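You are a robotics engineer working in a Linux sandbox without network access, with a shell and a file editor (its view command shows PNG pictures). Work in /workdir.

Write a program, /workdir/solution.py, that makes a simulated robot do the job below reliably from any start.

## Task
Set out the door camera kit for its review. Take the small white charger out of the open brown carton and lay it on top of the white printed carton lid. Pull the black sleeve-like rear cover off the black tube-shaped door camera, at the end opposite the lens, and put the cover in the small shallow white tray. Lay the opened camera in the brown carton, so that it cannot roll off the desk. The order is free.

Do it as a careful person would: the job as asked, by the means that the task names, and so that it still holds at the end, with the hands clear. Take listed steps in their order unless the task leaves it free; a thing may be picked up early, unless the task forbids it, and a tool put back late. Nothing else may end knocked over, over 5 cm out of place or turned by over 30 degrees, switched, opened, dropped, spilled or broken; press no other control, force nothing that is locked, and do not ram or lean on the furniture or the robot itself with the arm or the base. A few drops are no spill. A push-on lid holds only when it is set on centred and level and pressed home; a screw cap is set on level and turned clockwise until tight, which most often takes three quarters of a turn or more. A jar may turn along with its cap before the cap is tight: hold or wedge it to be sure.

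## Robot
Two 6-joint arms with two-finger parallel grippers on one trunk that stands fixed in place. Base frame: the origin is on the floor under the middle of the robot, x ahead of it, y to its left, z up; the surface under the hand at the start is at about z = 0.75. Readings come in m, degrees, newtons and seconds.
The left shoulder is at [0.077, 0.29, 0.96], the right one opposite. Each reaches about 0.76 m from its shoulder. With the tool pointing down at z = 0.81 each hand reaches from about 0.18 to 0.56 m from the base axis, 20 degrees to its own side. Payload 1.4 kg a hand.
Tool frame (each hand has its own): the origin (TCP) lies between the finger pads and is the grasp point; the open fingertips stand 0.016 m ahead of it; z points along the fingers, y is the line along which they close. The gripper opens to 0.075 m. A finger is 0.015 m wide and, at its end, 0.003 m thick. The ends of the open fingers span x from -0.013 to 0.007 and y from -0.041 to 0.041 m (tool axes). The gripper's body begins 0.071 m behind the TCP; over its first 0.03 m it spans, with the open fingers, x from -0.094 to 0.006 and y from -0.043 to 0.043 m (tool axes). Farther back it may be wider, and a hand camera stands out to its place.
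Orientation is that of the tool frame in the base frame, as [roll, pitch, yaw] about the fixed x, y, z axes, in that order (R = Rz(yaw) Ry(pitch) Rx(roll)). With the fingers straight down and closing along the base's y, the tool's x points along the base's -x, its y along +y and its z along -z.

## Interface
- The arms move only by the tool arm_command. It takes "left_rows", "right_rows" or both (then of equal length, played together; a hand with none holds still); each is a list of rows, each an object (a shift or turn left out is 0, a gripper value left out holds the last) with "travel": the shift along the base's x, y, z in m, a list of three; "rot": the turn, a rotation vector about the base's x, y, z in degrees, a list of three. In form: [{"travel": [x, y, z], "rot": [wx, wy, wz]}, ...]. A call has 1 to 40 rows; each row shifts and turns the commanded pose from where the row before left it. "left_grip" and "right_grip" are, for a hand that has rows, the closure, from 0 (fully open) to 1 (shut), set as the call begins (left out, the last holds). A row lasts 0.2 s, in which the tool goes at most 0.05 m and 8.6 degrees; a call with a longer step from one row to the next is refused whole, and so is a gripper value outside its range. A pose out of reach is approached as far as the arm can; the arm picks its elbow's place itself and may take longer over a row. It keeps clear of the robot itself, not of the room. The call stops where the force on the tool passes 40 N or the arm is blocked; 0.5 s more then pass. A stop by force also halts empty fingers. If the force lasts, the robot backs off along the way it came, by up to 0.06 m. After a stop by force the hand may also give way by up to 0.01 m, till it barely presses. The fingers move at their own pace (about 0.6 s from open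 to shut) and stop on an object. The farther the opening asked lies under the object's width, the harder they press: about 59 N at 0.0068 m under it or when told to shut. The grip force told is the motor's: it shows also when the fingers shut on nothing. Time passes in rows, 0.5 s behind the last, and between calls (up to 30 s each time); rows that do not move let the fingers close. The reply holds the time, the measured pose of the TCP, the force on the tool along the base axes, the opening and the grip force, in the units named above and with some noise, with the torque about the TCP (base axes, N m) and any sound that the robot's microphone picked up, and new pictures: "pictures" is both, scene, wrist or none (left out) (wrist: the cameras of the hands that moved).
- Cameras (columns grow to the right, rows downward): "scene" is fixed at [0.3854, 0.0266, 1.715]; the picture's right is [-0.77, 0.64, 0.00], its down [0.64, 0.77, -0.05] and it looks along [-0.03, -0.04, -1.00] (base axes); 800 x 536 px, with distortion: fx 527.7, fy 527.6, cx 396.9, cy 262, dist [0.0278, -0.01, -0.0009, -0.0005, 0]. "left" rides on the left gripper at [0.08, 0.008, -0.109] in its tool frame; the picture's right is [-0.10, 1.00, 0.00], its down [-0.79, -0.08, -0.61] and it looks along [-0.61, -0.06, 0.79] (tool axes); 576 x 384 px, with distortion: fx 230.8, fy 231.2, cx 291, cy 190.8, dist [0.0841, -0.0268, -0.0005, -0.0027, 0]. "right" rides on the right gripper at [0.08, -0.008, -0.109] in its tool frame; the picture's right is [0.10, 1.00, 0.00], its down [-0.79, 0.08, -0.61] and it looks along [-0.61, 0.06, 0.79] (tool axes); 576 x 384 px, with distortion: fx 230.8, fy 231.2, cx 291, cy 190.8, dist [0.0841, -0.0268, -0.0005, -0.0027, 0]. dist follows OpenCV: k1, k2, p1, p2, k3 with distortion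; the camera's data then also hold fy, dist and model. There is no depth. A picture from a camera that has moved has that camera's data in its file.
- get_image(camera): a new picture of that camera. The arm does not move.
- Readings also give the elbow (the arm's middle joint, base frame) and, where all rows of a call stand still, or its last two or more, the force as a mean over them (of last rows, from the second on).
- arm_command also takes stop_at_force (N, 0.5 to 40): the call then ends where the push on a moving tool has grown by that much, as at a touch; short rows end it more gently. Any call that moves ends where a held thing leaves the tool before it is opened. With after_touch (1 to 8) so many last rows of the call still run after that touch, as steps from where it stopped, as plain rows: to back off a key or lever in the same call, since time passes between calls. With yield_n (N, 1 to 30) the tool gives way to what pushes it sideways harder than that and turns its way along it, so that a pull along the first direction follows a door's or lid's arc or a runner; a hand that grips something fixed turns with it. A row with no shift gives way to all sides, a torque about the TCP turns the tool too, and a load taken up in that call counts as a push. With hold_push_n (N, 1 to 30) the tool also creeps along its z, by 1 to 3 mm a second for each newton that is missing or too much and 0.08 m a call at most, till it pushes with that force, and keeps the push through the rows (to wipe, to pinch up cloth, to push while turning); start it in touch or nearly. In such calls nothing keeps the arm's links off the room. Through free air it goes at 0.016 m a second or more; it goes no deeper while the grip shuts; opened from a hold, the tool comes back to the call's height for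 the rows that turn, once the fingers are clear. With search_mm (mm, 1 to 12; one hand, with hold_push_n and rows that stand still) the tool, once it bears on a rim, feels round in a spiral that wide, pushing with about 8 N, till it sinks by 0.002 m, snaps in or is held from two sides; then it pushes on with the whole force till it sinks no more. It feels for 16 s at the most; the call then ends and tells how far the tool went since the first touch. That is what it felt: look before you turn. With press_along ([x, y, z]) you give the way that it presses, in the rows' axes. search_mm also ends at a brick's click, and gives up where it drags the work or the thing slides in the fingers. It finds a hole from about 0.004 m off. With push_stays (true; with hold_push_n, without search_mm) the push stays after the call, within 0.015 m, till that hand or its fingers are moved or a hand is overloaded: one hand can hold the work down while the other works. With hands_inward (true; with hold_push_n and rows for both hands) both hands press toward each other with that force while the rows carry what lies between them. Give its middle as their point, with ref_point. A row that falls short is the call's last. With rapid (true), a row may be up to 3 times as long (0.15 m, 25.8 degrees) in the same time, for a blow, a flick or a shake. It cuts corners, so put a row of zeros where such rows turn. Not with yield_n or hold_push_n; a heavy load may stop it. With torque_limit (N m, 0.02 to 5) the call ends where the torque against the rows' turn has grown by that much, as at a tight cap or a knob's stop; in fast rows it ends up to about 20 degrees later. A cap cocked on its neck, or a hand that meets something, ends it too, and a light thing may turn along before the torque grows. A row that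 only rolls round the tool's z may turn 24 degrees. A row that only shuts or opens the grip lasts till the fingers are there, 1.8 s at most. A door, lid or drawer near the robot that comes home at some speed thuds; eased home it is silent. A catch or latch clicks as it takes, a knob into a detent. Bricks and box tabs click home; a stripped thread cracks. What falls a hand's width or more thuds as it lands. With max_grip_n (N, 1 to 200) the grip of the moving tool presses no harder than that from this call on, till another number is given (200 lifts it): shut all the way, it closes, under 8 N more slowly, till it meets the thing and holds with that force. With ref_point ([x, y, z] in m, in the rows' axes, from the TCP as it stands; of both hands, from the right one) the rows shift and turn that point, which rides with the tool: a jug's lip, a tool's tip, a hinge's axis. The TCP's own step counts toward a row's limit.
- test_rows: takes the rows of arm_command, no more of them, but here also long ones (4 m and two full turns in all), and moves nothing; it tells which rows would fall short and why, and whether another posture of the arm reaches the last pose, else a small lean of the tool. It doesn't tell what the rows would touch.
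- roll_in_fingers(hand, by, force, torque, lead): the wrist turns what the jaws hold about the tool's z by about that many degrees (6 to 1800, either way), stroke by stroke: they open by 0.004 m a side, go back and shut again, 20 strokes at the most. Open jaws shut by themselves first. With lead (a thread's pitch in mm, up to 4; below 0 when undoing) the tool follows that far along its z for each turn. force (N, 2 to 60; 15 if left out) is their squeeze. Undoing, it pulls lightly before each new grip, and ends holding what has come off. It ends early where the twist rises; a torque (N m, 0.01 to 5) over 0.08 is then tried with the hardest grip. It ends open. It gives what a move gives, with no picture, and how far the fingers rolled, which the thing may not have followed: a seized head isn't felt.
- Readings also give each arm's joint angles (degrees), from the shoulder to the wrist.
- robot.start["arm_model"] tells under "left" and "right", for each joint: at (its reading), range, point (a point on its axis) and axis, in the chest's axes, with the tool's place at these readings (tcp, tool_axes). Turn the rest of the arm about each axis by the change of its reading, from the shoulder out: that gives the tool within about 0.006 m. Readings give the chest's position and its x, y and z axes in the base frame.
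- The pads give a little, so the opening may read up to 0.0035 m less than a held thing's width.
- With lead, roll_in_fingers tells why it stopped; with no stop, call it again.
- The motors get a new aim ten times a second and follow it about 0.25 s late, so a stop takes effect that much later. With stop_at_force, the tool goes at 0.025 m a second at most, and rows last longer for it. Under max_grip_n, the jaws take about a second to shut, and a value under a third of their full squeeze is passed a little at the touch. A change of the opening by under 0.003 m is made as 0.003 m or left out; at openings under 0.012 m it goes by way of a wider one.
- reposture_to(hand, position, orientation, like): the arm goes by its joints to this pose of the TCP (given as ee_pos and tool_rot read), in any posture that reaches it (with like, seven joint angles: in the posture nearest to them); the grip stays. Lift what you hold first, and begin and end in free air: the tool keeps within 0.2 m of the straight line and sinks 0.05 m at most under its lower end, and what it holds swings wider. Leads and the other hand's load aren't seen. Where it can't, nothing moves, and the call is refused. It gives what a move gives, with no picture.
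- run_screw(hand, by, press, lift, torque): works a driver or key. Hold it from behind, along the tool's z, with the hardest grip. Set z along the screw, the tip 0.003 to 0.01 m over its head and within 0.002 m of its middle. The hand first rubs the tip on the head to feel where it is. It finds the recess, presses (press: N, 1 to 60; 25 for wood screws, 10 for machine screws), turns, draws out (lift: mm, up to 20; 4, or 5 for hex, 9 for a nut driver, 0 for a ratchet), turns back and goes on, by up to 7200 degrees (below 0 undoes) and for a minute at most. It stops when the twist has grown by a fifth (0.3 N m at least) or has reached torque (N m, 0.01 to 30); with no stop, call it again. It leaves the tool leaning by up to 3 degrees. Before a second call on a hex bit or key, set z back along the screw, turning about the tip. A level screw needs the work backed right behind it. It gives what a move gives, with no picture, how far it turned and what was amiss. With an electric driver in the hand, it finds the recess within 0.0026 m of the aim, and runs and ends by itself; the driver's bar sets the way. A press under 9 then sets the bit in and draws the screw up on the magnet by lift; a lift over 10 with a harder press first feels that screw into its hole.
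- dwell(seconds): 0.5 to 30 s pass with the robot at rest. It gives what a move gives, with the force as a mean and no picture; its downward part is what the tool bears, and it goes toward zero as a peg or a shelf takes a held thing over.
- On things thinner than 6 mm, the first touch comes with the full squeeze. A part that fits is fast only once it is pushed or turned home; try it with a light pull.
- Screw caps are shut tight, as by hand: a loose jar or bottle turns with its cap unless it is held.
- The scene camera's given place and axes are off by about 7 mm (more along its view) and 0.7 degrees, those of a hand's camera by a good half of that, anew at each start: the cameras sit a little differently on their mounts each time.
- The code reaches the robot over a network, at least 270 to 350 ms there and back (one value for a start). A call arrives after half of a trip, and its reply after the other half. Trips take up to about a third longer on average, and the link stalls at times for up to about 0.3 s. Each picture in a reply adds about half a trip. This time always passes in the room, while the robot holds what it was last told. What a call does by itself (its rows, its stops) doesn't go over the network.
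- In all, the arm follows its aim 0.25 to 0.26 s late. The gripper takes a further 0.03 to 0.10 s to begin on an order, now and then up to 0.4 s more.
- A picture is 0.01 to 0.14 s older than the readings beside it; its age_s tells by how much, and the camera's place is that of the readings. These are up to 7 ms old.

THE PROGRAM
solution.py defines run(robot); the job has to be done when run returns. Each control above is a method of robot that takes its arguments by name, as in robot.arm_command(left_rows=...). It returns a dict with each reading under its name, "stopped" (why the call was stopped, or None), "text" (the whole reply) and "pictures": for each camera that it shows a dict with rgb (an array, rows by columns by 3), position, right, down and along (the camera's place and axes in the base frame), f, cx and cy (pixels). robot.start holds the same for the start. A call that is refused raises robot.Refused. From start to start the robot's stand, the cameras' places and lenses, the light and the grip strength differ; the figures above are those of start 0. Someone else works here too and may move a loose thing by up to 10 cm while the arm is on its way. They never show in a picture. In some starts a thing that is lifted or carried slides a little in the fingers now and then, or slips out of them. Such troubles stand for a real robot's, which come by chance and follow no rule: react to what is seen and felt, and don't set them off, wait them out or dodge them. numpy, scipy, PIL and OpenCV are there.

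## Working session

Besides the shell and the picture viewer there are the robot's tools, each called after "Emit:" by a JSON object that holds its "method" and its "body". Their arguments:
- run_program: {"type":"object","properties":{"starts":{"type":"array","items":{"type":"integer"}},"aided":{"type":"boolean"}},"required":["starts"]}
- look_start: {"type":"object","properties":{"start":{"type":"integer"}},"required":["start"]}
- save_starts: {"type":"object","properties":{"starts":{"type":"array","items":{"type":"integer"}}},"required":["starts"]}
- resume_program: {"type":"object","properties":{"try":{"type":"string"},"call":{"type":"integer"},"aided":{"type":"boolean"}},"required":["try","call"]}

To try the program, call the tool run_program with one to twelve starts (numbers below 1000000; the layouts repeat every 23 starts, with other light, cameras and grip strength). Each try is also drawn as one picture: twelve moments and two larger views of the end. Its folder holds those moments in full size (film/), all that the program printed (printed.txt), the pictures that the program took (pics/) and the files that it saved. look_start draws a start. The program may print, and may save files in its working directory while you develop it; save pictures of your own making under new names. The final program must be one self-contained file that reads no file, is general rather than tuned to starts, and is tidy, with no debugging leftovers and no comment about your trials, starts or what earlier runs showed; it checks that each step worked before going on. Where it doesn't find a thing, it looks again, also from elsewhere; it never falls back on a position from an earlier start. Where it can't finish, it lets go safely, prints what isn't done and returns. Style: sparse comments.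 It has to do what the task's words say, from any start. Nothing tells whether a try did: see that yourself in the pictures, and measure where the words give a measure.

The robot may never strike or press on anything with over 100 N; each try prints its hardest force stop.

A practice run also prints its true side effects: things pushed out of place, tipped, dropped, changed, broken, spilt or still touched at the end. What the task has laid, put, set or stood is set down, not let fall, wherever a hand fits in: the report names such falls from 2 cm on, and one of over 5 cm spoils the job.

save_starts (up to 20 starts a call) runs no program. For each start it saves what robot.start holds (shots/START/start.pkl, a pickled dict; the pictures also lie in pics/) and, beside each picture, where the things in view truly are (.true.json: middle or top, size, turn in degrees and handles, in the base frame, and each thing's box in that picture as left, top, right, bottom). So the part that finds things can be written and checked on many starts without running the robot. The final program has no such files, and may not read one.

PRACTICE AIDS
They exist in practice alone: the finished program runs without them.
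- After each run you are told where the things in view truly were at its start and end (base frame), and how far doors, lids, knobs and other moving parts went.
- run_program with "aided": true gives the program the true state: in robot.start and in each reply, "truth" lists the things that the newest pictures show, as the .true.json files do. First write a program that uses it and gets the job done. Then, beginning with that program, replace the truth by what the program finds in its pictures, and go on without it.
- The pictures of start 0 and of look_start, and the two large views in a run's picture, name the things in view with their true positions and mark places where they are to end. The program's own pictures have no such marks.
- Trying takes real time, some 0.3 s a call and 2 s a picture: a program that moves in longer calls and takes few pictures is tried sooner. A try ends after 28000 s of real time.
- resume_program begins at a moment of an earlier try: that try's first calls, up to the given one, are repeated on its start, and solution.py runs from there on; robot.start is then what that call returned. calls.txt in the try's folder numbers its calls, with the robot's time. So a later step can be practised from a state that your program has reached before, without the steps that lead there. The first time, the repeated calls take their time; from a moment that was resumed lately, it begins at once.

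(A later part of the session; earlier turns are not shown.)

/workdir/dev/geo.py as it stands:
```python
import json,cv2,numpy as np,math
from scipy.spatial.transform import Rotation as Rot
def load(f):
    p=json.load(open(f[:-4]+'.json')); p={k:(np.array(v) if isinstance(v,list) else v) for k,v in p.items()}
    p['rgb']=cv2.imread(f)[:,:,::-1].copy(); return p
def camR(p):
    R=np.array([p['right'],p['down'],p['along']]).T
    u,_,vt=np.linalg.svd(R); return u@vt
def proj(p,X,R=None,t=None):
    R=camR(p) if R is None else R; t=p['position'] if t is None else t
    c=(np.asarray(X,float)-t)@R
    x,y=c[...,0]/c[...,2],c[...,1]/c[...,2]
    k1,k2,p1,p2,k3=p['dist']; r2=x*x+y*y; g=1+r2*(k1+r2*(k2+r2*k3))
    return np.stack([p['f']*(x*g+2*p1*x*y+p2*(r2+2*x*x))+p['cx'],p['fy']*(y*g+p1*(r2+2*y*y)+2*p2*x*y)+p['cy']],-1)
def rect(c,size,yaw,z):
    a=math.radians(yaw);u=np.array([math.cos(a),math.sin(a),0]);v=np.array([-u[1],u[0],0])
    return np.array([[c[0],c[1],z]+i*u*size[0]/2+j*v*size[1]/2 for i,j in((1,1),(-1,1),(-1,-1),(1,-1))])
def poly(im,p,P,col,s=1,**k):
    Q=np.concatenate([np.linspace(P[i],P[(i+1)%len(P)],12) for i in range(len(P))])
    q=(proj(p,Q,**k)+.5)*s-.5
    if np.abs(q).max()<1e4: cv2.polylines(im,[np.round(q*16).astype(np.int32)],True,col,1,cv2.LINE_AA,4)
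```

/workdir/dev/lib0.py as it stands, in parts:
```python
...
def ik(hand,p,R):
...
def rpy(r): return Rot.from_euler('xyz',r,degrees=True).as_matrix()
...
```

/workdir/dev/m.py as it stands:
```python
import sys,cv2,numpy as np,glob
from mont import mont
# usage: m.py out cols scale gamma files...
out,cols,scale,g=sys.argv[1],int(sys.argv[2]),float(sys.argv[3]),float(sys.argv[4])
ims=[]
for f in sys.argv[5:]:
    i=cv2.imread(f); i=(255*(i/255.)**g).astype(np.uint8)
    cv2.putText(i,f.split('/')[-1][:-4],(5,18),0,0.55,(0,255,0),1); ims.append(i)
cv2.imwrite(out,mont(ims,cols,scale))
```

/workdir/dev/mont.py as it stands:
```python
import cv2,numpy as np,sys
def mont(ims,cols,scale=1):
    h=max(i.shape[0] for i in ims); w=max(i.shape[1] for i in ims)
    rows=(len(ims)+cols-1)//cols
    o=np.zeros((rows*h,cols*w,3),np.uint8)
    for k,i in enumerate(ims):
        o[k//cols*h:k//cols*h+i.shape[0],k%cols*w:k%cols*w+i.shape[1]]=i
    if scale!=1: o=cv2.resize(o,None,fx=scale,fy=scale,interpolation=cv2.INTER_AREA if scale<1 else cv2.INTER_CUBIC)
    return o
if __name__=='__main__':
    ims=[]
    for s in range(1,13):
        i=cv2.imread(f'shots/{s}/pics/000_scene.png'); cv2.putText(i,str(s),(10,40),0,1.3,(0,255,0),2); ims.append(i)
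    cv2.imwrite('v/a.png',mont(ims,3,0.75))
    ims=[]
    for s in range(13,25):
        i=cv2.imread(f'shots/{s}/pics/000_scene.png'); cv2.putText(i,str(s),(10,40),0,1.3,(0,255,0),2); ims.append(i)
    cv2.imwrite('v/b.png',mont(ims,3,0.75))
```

Emit:
{"method": "run_program", "body": {"starts": [0], "aided": true}}

```text
start 0: the program ran to its end; ended at 46 s after 40 calls; force stops 0; side effects: door camera is still touched; rear cover is still touched; antenna is still touched; picture: runs/004_start0/film.png
truly, at the start (base frame, m): usb charger middle [0.539, 0.111, 0.779], turned -135.0 degrees; carton lid middle [0.29, -0.106, 0.761], turned -135.0 degrees; door camera middle [0.467, -0.018, 0.767], turned 131.0 degrees; camera carton middle [0.551, 0.1, 0.775], turned -135.0 degrees; fisheye lens middle [0.437, -0.047, 0.765], turned -19.0 degrees; focus ring middle [0.444, -0.04, 0.765], turned to 60.0 degrees (shut 0.0, open 120.0); camera antenna middle [0.441, -0.026, 0.757], turned to 0.9 degrees (shut 0.0, open 90.0); rear cover middle [0.485, -0.002, 0.769], turned 131.0 degrees; parts tray middle [0.587, -0.134, 0.755], turned -135.0 degrees; power bank middle [0.294, -0.514, 0.761], turned -65.0 degrees; usb cable middle [0.651, -0.251, 0.755]
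truly, at the end (base frame, m): usb charger middle [0.539, 0.111, 0.779], turned -135.0 degrees; carton lid middle [0.29, -0.106, 0.761], turned -135.0 degrees; door camera middle [0.444, -0.044, 0.823], turned -11.0 degrees; camera carton middle [0.551, 0.1, 0.775], turned -135.0 degrees; rear cover middle [0.425, -0.136, 0.819], turned -15.0 degrees; camera antenna middle [0.463, -0.023, 0.821], turned to 0.2 degrees (shut 0.0, open 90.0); fisheye lens middle [0.452, -0.003, 0.824], turned -9.0 degrees; parts tray middle [0.587, -0.134, 0.755], turned -135.0 degrees; usb cable middle [0.651, -0.251, 0.755]; twist tie middle [0.659, -0.252, 0.756]; big usb plug middle [0.686, -0.238, 0.754], turned -64.0 degrees; micro plug middle [0.695, -0.288, 0.753], turned 172.0 degrees; computer mouse middle [0.786, 0.062, 0.762], turned 75.0 degrees; left mouse button middle [0.783, 0.093, 0.763], turned to -0.0 degrees (shut 0.0, open 2.0); scroll wheel middle [0.795, 0.097, 0.764], turned to -0.0 degrees (shut 0.0, open 360.0); right mouse button middle [0.806, 0.088, 0.763], turned to -0.0 degrees (shut 0.0, open 2.0)
truly, parts that move: focus ring turns from 0 (shut) to 120 (open) degrees: 60 at the start, 58.5 to 60 on the way, 58.5 at the end; camera antenna turns from 0 (shut) to 90 (open) degrees: 0.9 at the start, 0.2 to 0.9 on the way, 0.2 at the end; power bank button slides from 0 (shut) to 2 (open) mm: -0 at the start, -0 to -0 on the way, -0 at the end; back leaf turns from 0 (shut) to 28 (open) degrees: 28 at the start, 28 to 28 on the way, 28 at the end; left mouse button turns from 0 (shut) to 2 (open) degrees: -0 at the start, -0 to -0 on the way, -0 at the end; scroll wheel turns from 0 (shut) to 360 (open) degrees: -0 at the start, -0 to -0 on the way,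 -0 at the end; right mouse button turns from 0 (shut) to 2 (open) degrees: -0 at the start, -0 to -0 on the way, -0 at the end
025, 0.825] None None 58.6
    T camera antenna [0.462, -0.036, 0.823] None None 0.2
    T fisheye lens [0.452, -0.015, 0.824] -19.0 92 None
pull right t 41.2 p [ 0.4321 -0.0987  0.8336] err [ 1.6581 11.6526  5.6   ] [ 1.4 -0.1  1.2] F [5.0, 7.6, -2.9] op 0.03 59.2 q [13.9, 25.6, 0.0, 137.5, -36.7, 40.5, -45.4] None
       L [0.4485, -0.049, 0.8415] [-1.4, -1.6, -3.1] 0.0259 []
    T usb charger [0.539, 0.111, 0.779] -135.0 31 None
    T door camera [0.441, -0.062, 0.828] -14.0 88 None
    T rear cover [0.435, -0.086, 0.829] -14.0 88 None
    T focus ring [0.448, -0.031, 0.827] None None 58.6
    T camera antenna [0.461, -0.042, 0.825] None None 0.2
    T fisheye lens [0.45, -0.021, 0.826] -18.0 92 None
pull right t 42.5 p [ 0.4277 -0.1163  0.8258] err [-0.6713  1.78   -2.2   ] [0.4 0.7 0.2] F [2.6, 1.4, -3.0] op 0.03 59.6 q [11.5, 25.2, 0.0, 139.0, -34.8, 39.8, -47.9] None
       L [0.4504, -0.0334, 0.8373] [1.3, -0.3, -3.6] 0.0259 ['heard: pop']
    T usb charger [0.539, 0.111, 0.779] -135.0 31 None
    T door camera [0.444, -0.044, 0.823] -11.0 91 None
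    T rear cover [0.431, -0.104, 0.821] -15.0 86 None
    T focus ring [0.45, -0.013, 0.823] None None 58.5
    T camera antenna [0.463, -0.023, 0.821] None None 0.2
    T fisheye lens [0.452, -0.003, 0.823] -9.0 89 None
pull right t 43.9 p [ 0.4273 -0.1263  0.8245] err [ 0.9992 -0.4926 -3.5   ] [-0.3  0.5 -0.3] F [1.1, 2.3, -2.5] op 0.0297 58.9 q [10.1, 24.6, 0.0, 139.6, -33.6, 39.7, -49.6] None
       L [0.4503, -0.033, 0.8373] [0.5, -0.4, -2.7] 0.0259 []
    T usb charger [0.539, 0.111, 0.779] -135.0 31 None
    T door camera [0.444, -0.044, 0.823] -11.0 91 None
    T rear cover [0.431, -0.114, 0.819] -15.0 86 None
    T focus ring [0.45, -0.013, 0.823] None None 58.5
    T camera antenna [0.463, -0.023, 0.821] None None 0.2
    T fisheye lens [0.452, -0.003, 0.823] -9.0 89 None
apart left t 45.4 p [ 0.4504 -0.033   0.8374] err [-4.2587 -0.3867 -9.6   ] [-0.1  1.3  0. ] F [-0.4, -0.4, -1.9] op 0.0259 58.1 q [38.1, 41.4, 0.0, 83.4, 31.2, 69.3, -65.9] None
apart right t 45.4 p [ 0.4213 -0.1488  0.8243] err [ 1.2109  0.1896 -3.7   ] [-0.4  0.4 -0.4] F [1.3, 2.3, -2.3] op 0.0297 58.9 q [6.1, 23.1, 0.0, 141.1, -30.0, 36.8, -54.0] None
    T usb charger [0.539, 0.111, 0.779] -135.0 31 None
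    T door camera [0.444, -0.044, 0.823] -11.0 91 None
    T rear cover [0.425, -0.136, 0.819] -15.0 86 None
    T camera antenna [0.463, -0.023, 0.821] None None 0.2
    T fisheye lens [0.452, -0.003, 0.824] -9.0 89 None
```

```bash
cd /workdir; grep -v "T usb\|T focus\|T camera ant" runs/004_start0/printed.txt | grep -v "^left_\|^right_\|^chest" | cut -c1-220 | head -90; P=runs/004_start0/pics; python3 dev/m.py v/a.png 4 0.8 0.6 $(ls $P/*_left.png $P/*_right.png | grep -v 000_ | sort)
```

```text
clear left t 1.9 p [0.3488 0.1486 0.953 ] err [-1.2 -1.4  3. ] [-0.2 -0.4 -0.3] F [1.8, -0.4, 1.5] op 0.0751 0.1 q [22.5, 18.5, 0.0, 89.0, 72.0, 90.0, 42.2] None
clear right t 1.9 p [ 0.3005 -0.3201  0.9508] err [ 0.5 -0.1  0.8] [-0.2  0.1 -0.3] F [3.0, 0.9, 0.6] op 0.0751 0.0 q [-6.2, -14.6, 0.0, 123.6, 53.0, 81.6, -24.6] None
hov left t 4.6 p [ 0.4533 -0.0299  0.8259] err [-0.6433  0.4904  2.9   ] [-0.4 -0.  -0.2] F [-7.1, 8.0, 0.8] op 0.0559 0.2 q [44.2, 52.0, 0.0, 65.0, 53.4, 117.4, 87.2] None
down left t 6.8 p [ 0.4559 -0.034   0.7794] err [ 1.3135 -3.1192  6.4   ] [-0.7 -0.3 -0.3] F [2.3, -2.9, 1.1] op 0.0559 0.1 q [44.3, 56.5, 0.0, 67.5, 46.0, 117.4, 87.3] None
grip left t 8.8 p [ 0.4561 -0.0339  0.7791] err [ 1.5135 -3.0192  6.1   ] [-0.7 -0.3  0.1] F [-3.0, 4.5, 2.1] op 0.0262 58.6 q [44.3, 56.7, 0.0, 67.4, 46.1, 117.4, 87.6] None
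    T door camera [0.472, -0.022, 0.767] 136.0 87 None
    T fisheye lens [0.443, -0.053, 0.765] 47.0 93 None
    T rear cover [0.489, -0.003, 0.768] 136.0 87 None
lift left t 10.9 p [ 0.4507 -0.0268  0.8293] err [ -3.2433   3.5904 -13.7   ] [1.1 1.5 0.1] F [-0.2, 0.9, -2.6] op 0.0259 58.5 q [44.1, 53.2, 0.0, 61.7, 57.8, 117.4, 87.5] None
    T door camera [0.465, -0.015, 0.816] 136.0 87 None
    T fisheye lens [0.437, -0.046, 0.814] 89.0 93 None
    T rear cover [0.482, 0.003, 0.817] 136.0 87 None
turn left t 14.3 p [ 0.4564 -0.0481  0.8341] err [-3.6  1.9 -5.9] [1.  0.9 0.1] F [3.5, -4.1, -1.3] op 0.0259 57.9 q [43.9, 49.4, 0.0, 68.9, 36.6, 100.9, 10.1] None
turn left t 17.4 p [ 0.449  -0.0284  0.834 ] err [ -5.6587   4.2133 -13.    ] [1.4 1.3 0.2] F [3.6, -4.0, -2.2] op 0.0259 58.1 q [38.1, 41.5, 0.0, 83.5, 31.9, 70.3, -66.1] None
    T door camera [0.442, -0.038, 0.82] -13.0 87 None
    T fisheye lens [0.451, 0.003, 0.818] -19.0 93 None
    T rear cover [0.437, -0.062, 0.821] -13.0 87 None
pre right t 20.8 p [ 0.4181 -0.1659  0.8596] err [-1.3594 -1.9208 -0.4   ] [-0.2  0.7 -0.8] F [-1.9, 0.0, 2.0] op 0.0599 0.1 q [2.9, 14.3, 0.0, 140.0, -17.5, 34.7, -57.0] None
    T door camera [0.443, -0.038, 0.82] -13.0 87 None
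    T fisheye lens [0.452, 0.003, 0.818] -19.0 93 None
    T rear cover [0.437, -0.062, 0.821] -13.0 87 None
35 0 every row is in reach
35 -30 every row is in reach
35 30 every row is in reach
45 0 every row is in reach
45 -30 every row is in reach
45 30 every row is in reach
50 0 every row is in reach
50 -30 every row is in reach
50 30 every row is in reach
55 0 every row is in reach
55 -30 every row is in reach
55 30 every row is in reach
60 0 every row is in reach
60 -30 every row is in reach
60 30 every row is in reach
65 0 every row is in reach
65 -30 every row is in reach
65 30 every row is in reach
75 0 every row is in reach
75 -30 every row is in reach
75 30 every row is in reach
pre2 right t 30.1 p [ 0.4297 -0.1167  0.8402] err [-2.7003 -1.017   0.2   ] [ 0.   0.3 -0. ] F [-3.5, -2.5, 2.6] op 0.0599 0.1 q [11.5, 22.1, 0.0, 138.5, -31.3, 40.3, -48.0] None
in right t 32.1 p [ 0.4396 -0.0739  0.8298] err [-1.1946 -2.1845  1.8   ] [-0.1  0.3 -0. ] F [-3.7, -1.3, 2.8] op 0.0599 0.0 q [18.4, 27.7, 0.0, 134.5, -37.4, 45.8, -42.1] None
    T door camera [0.443, -0.038, 0.821] -13.0 87 None
    T rear cover [0.438, -0.062, 0.822] -13.0 87 None
    T fisheye lens [0.452, 0.003, 0.819] -19.0 93 None
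grip right t 34.0 p [ 0.438  -0.0726  0.8292] err [-2.7946 -0.8845  1.2   ] [0.1 0.8 0.3] F [-0.9, -1.9, 2.4] op 0.03 59.1 q [18.5, 27.8, 0.0, 134.3, -36.8, 45.3, -42.0] None
    T door camera [0.447, -0.039, 0.822] -13.0 87 None
    T rear cover [0.442, -0.063, 0.824] -13.0 87 None
    T fisheye lens [0.457, 0.002, 0.82] -19.0 93 None
clock: 34.0
right joints allow a turn about the tool's z of: [160.0, -70.0]
pull right t 35.6 p [ 0.4388 -0.0751  0.8293] err [0.0759 4.343  1.3   ] [0.3 0.8 0.4] F [1.7, 2.3, -0.3] op 0.03 59.1 q [18.0, 27.8, 0.0, 134.4, -36.9, 45.0, -42.2] None
       L [0.4534, -0.0296, 0.8365] [1.0, -1.4, -2.6] 0.0259 []
    T door camera [0.447, -0.039, 0.822] -13.0 87 None
    T rear cover [0.442, -0.063, 0.824] -13.0 87 None
    T fisheye lens [0.457, 0.002, 0.821] -19.0 93 None
pull right t 37.1 p [ 0.4363 -0.0798  0.8295] err [-0.3535  7.3704  1.5   ] [0.7 0.8 0.8] F [3.0, 4.2, -0.2] op 0.03 58.6 q [17.1, 27.5, 0.0, 135.2, -37.1, 43.7, -42.7] None
       L [0.4514, -0.0331, 0.8369] [-0.8, -0.9, -2.8] 0.0259 []
    T door camera [0.445, -0.044, 0.823] -13.0 88 None
    T rear cover [0.439, -0.068, 0.824] -13.0 88 None
    T fisheye lens [0.454, -0.003, 0.821] -18.0 92 None
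pull right t 38.5 p [ 0.4353 -0.0855  0.8306] err [0.717  9.3978 2.6   ] [1.  0.5 0.8] F [2.5, 5.0, -0.1] op 0.03 59.7 q [16.2, 26.9, 0.0, 136.0, -37.2, 42.8, -43.4] None
       L [0.4507, -0.0383, 0.8384] [-1.3, -1.6, -2.9] 0.0259 []
    T door camera [0.444, -0.049, 0.824] -13.0 88 None
    T rear cover [0.438, -0.073, 0.825] -13.0 88 None
    T fisheye lens [0.453, -0.008, 0.823] -19.0 92 None
pull right t 39.8 p [ 0.4334 -0.0926  0.8323] err [ 0.8876 10.0252  4.3   ] [1.2 0.2 0.9] F [3.2, 5.9, -2.4] op 0.03 59.3 q [15.0, 26.2, 0.0, 136.9, -37.0, 41.7, -44.4] None
       L [0.4496, -0.0439, 0.84] [-1.2, -2.8, -2.8] 0.0259 []
    T door camera [0.442, -0.056, 0.826] -14.0 88 None
    T rear cover [0.436, -0.08, 0.827] -14.0 88 None
    T fisheye lens [0.452, -0.015, 0.824] -19.0 92 None
pull right t 41.2 p [ 0.4321 -0.0987  0.8336] err [ 1.6581 11.6526  5.6   ] [ 1.4 -0.1  1.2] F [5.0, 7.6, -2.9] op 0.03 59.2 q [13.9, 25.6, 0.0, 137.5, -36.7, 40.5, -45.4] None
       L [0.4485, -0.049, 0.8415] [-1.4, -1.6, -3.1] 0.0259 []
    T door camera [0.441, -0.062, 0.828] -14.0 88 None
    T rear cover [0.435, -0.086, 0.829] -14.0 88 None
    T fisheye lens [0.45, -0.021, 0.826] -18.0 92 None
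pull right t 42.5 p [ 0.4277 -0.1163  0.8258] err [-0.6713  1.78   -2.2   ] [0.4 0.7 0.2] F [2.6, 1.4, -3.0] op 0.03 59.6 q [11.5, 25.2, 0.0, 139.0, -34.8, 39.8, -47.9] None
       L [0.4504, -0.0334, 0.8373] [1.3, -0.3, -3.6] 0.0259 ['heard: pop']
    T door camera [0.444, -0.044, 0.823] -11.0 91 None
    T rear cover [0.431, -0.104, 0.821] -15.0 86 None
    T fisheye lens [0.452, -0.003, 0.823] -9.0 89 None
pull right t 43.9 p [ 0.4273 -0.1263  0.8245] err [ 0.9992 -0.4926 -3.5   ] [-0.3  0.5 -0.3] F [1.1, 2.3, -2.5] op 0.0297 58.9 q [10.1, 24.6, 0.0, 139.6, -33.6, 39.7, -49.6] None
       L [0.4503, -0.033, 0.8373] [0.5, -0.4, -2.7] 0.0259 []
    T door camera [0.444, -0.044, 0.823] -11.0 91 None
    T rear cover [0.431, -0.114, 0.819] -15.0 86 None
    T fisheye lens [0.452, -0.003, 0.823] -9.0 89 None
apart left t 45.4 p [ 0.4504 -0.033   0.8374] err [-4.2587 -0.3867 -9.6   ] [-0.1  1.3  0. ] F [-0.4, -0.4, -1.9] op 0.0259 58.1 q [38.1, 41.4, 0.0, 83.4, 31.2, 69.3, -65.9] None
apart right t 45.4 p [ 0.4213 -0.1488  0.8243] err [ 1.2109  0.1896 -3.7   ] [-0.4  0.4 -0.4] F [1.3, 2.3, -2.3] op 0.0297 58.9 q [6.1, 23.1, 0.0, 141.1, -30.0, 36.8, -54.0] None
```

View /workdir/v/a.png

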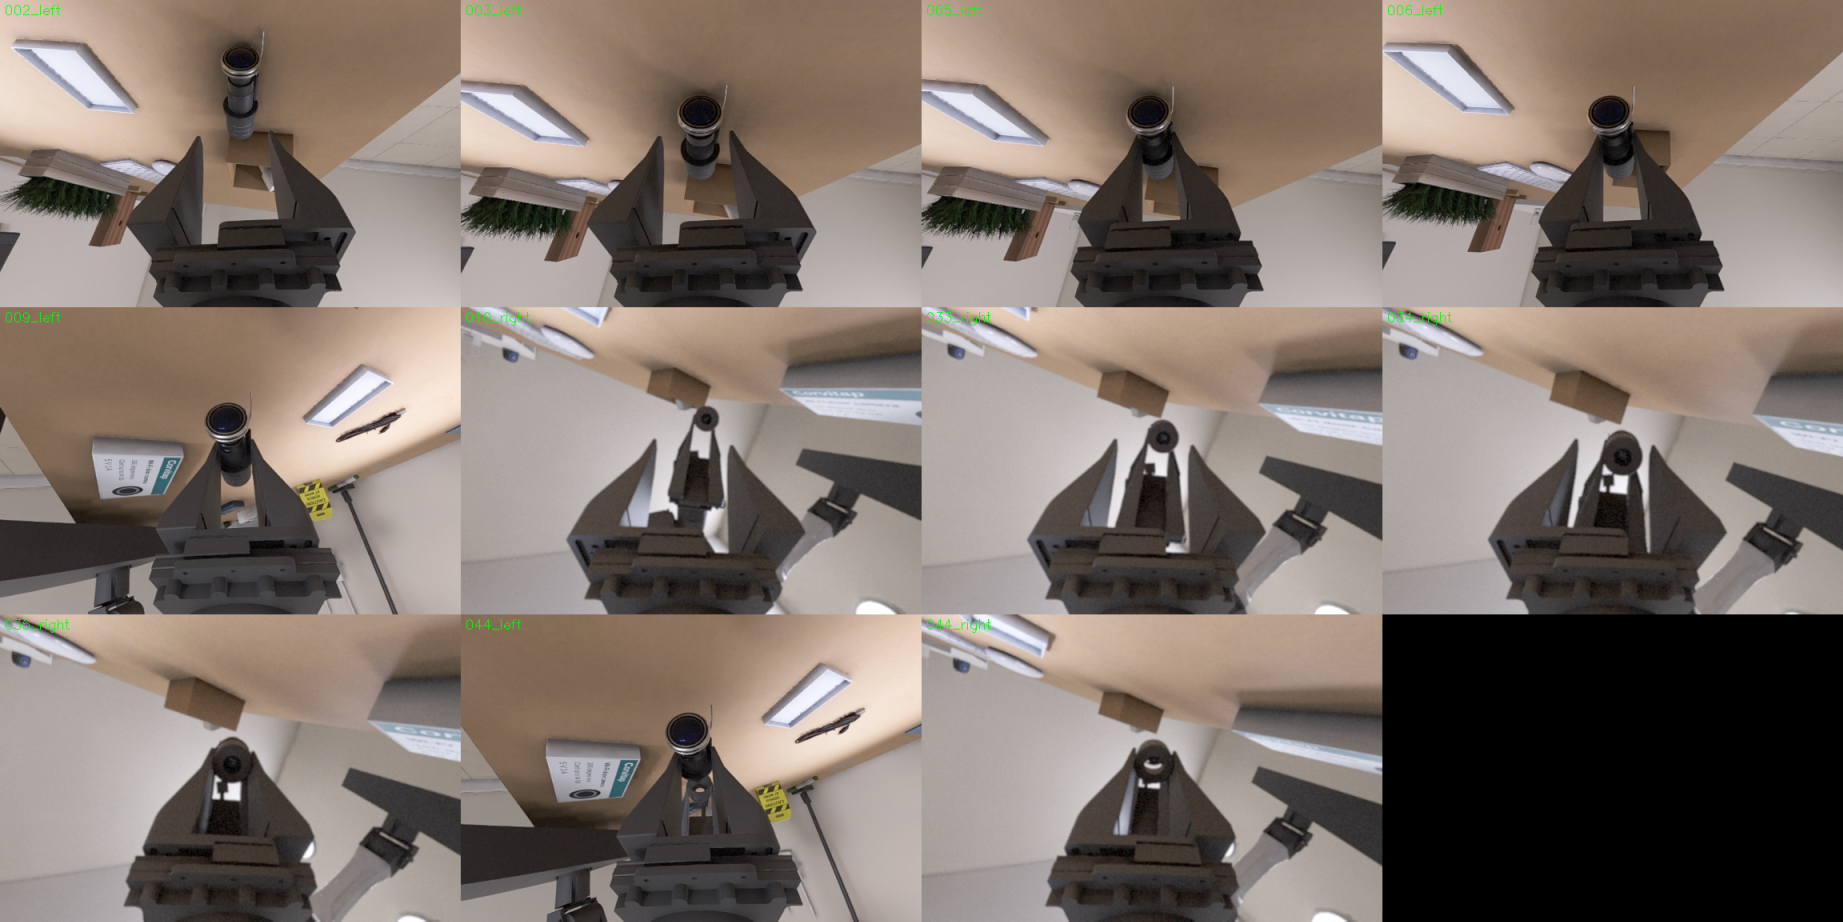

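```bash
cd /workdir; cat > dev/t.py <<'E'
from lib0 import *
import re
for run in ('003_start0','004_start0'):
  prev={}
  for l in open(f'runs/{run}/printed.txt'):
    m=re.match(r'(\w+) (left|right) t (\S+) p \[(.*?)\] err \[(.*?)\] \[(.*?)\] F .* q \[(.*?)\]',l)
    if not m: continue
    h=m[2]; p=np.array(m[4].split(),float); e=np.array(m[5].split(),float)/1000; er=np.array(m[6].split(),float)
    log=pickle.load(open(f'runs/{run}/log.pkl','rb'))
    r=[x for t,x in log if abs(x['clock']-float(m[3]))<1e-6][0]
    Rm=rpy(r[h+'_tool_rot']); Rc=Rot.from_rotvec(-er,degrees=True).as_matrix()@Rm
    qc=ik(h,p-e,Rc); qm=ik(h,p,Rm)
    if h in prev: print(m[1].ljust(8),h[0],'dq',(qc-prev[h]).round(0),'  lag',(qm-qc).round(2))
    prev[h]=qc
E
python3 dev/t.py
```

```text
hov      l dq [ 11.  28. -26. -16.  -4.  33.]   lag [-0.25 -0.53  0.02  0.47  0.23 -0.22]
hov      l dq [ 0.  5. -0. -2.  1.  0.]   lag [-0.19 -0.49  0.07  0.2  -0.37 -0.12]
hov      l dq [ 0.  4. -1. -1.  1.  0.]   lag [-0.33 -0.24 -0.08  0.34 -0.41 -0.26]
hov      l dq [ 7. -5.  8. -7. 21.  6.]   lag [-0.13  0.8  -0.6   0.34 -0.28 -0.18]
side     l dq [ -2.  -3.   5. -13. -23. -91.]   lag [ 0.23  0.11 -0.27  0.41  0.29  0.23]
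side     l dq [ -0.  -0.   7. -16.  -2.   1.]   lag [ 0.16  0.37 -0.61  0.86  0.33 -0.27]
chg      l dq [-17.  -8. -12.  36.  -2. -14.]   lag [ 0.38  0.94 -0.18  0.19  0.3   0.52]
chg      l dq [-2.  7.  3. -9. -1. -2.]   lag [ 0.42 -0.56 -0.68  0.63  0.69  0.42]
show     l dq [ 13.   4. -21.  32.   4.  57.]   lag [-0.03 -0.17 -0.88  0.46  0.37 -0.05]
lookleft r dq [ 44.  13.  -3. -31. -22. -32.]   lag [-0.07 -0.82  0.53  0.29  0.37  0.69]
lookleft l dq [-0. -0.  0. -0. -0. -0.]   lag [-0.03  0.45 -1.97  1.14  0.12 -0.13]
lookleft r dq [ -2.   1.   7.  -9. -12.  -9.]   lag [ 0.07 -0.67 -0.45  0.47  0.56  0.46]
shut     l dq [-0.  0.  0.  0.  0. -0.]   lag [-0.01  0.36 -1.83  1.08  0.12 -0.12]
shut     l dq [0. 0. 0. 0. 0. 0.]   lag [ 0.    0.38 -1.86  1.1   0.12 -0.11]
hov      l dq [ 22.  34. -25. -18.  28.  45.]   lag [-0.1  -0.8   0.81 -0.42 -0.33 -0.28]
down     l dq [-0.  4.  4. -8.  0.  0.]   lag [ 0.04 -0.62 -0.28  0.09 -0.33 -0.24]
grip     l dq [ 0. -0.  0. -0.  0.  0.]   lag [ 0.04 -0.44 -0.56  0.4  -0.27  0.21]
lift     l dq [ 0. -5. -6. 12. -0.  0.]   lag [-0.12  1.5   0.11  0.24 -0.26  0.02]
turn     l dq [ -1.  -3.   7. -22. -17. -78.]   lag [ 0.17  0.71 -0.26  0.93  0.21  0.2 ]
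turn     l dq [ -6.  -8.  14.  -4. -31. -76.]   lag [0.15 0.91 0.9  0.01 0.42 0.21]
pre      r dq [  9.  30.  16. -71. -47. -33.]   lag [-0.11 -0.46  0.33  0.28  0.59  0.69]
pre2     r dq [  9.   8.  -2. -14.   6.  10.]   lag [-0.1  -0.48  0.48  0.31 -0.12 -0.03]
in       r dq [ 7.  6. -4. -7.  6.  6.]   lag [-0.29 -0.73  0.18  1.02 -0.24 -0.23]
grip     r dq [-0. -0. -0.  0. -0. -0.]   lag [-0.19 -0.63  0.09  1.25 -0.6   0.01]
pull     r dq [-1. -1.  1.  0. -1. -1.]   lag [ 0.42  0.08 -0.92  1.07 -0.29  0.63]
pull     r dq [-1. -1.  1.  0. -1. -1.]   lag [ 0.73  0.38 -1.05  0.52 -0.58  0.99]
pull     r dq [-1. -1.  1.  1. -1. -1.]   lag [ 0.98  0.55 -1.11 -0.29 -0.51  1.45]
pull     r dq [-1. -1.  1.  1. -1. -1.]   lag [ 1.04  0.36 -0.97 -0.67 -0.61  1.58]
pull     r dq [-1. -1.  1.  1. -1. -1.]   lag [ 1.2   0.4  -1.13 -0.92 -0.81  1.63]
pull     r dq [-1. -1.  1.  1. -1. -1.]   lag [ 0.11  0.67 -0.29 -0.19 -0.41  0.55]
pull     r dq [-1. -1.  1.  1. -1. -1.]   lag [ 0.03  0.67 -0.39  0.2   0.39  0.09]
apart    l dq [ 0. -0.  0. -0.  0. -0.]   lag [ 0.05  0.81  0.67 -0.67 -0.78  0.44]
apart    r dq [-4. -2.  1.  4. -3. -5.]   lag [ 0.24  0.73 -0.29 -0.25  0.71  0.31]
```

```bash
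cd /workdir; cat > dev/t.py <<'E'
from geo import *
from mont import mont
ims=[];rows=[]
for s in range(40):
    p=load(f'shots/{s}/pics/000_scene.png')
    T={x['name']:x for x in json.load(open(f'shots/{s}/pics/000_scene.true.json'))['things']}
    c=np.array(T['camera carton']['centre'])-[.551,.1,.775]
    xs=np.arange(0.15,0.9,0.002);ys=np.arange(-0.42,0.3,0.002)
    X=np.stack(np.broadcast_arrays(xs[None,:]+c[0],ys[::-1,None]+c[1],0.76),-1)
    uv=proj(p,X).astype(np.float32)
    f=cv2.GaussianBlur(p['rgb'].astype(np.float32),(0,0),0.7)
    t=cv2.remap(f,uv[...,0],uv[...,1],cv2.INTER_LINEAR)+6
    w=np.log(t[...,0]/t[...,2]); L=np.log(t.mean(-1))
    if s in (0,4,6,10,12,21,24,29,33):
        ims.append(np.hstack([np.clip(t[...,::-1],0,255).astype(np.uint8),cv2.applyColorMap(np.clip((w+.2)*210,0,255).astype(np.uint8),cv2.COLORMAP_TURBO)]))
cv2.imwrite('v/a.png',mont(ims,3,0.8))
E
python3 dev/t.py
```

```text
(no output)
```

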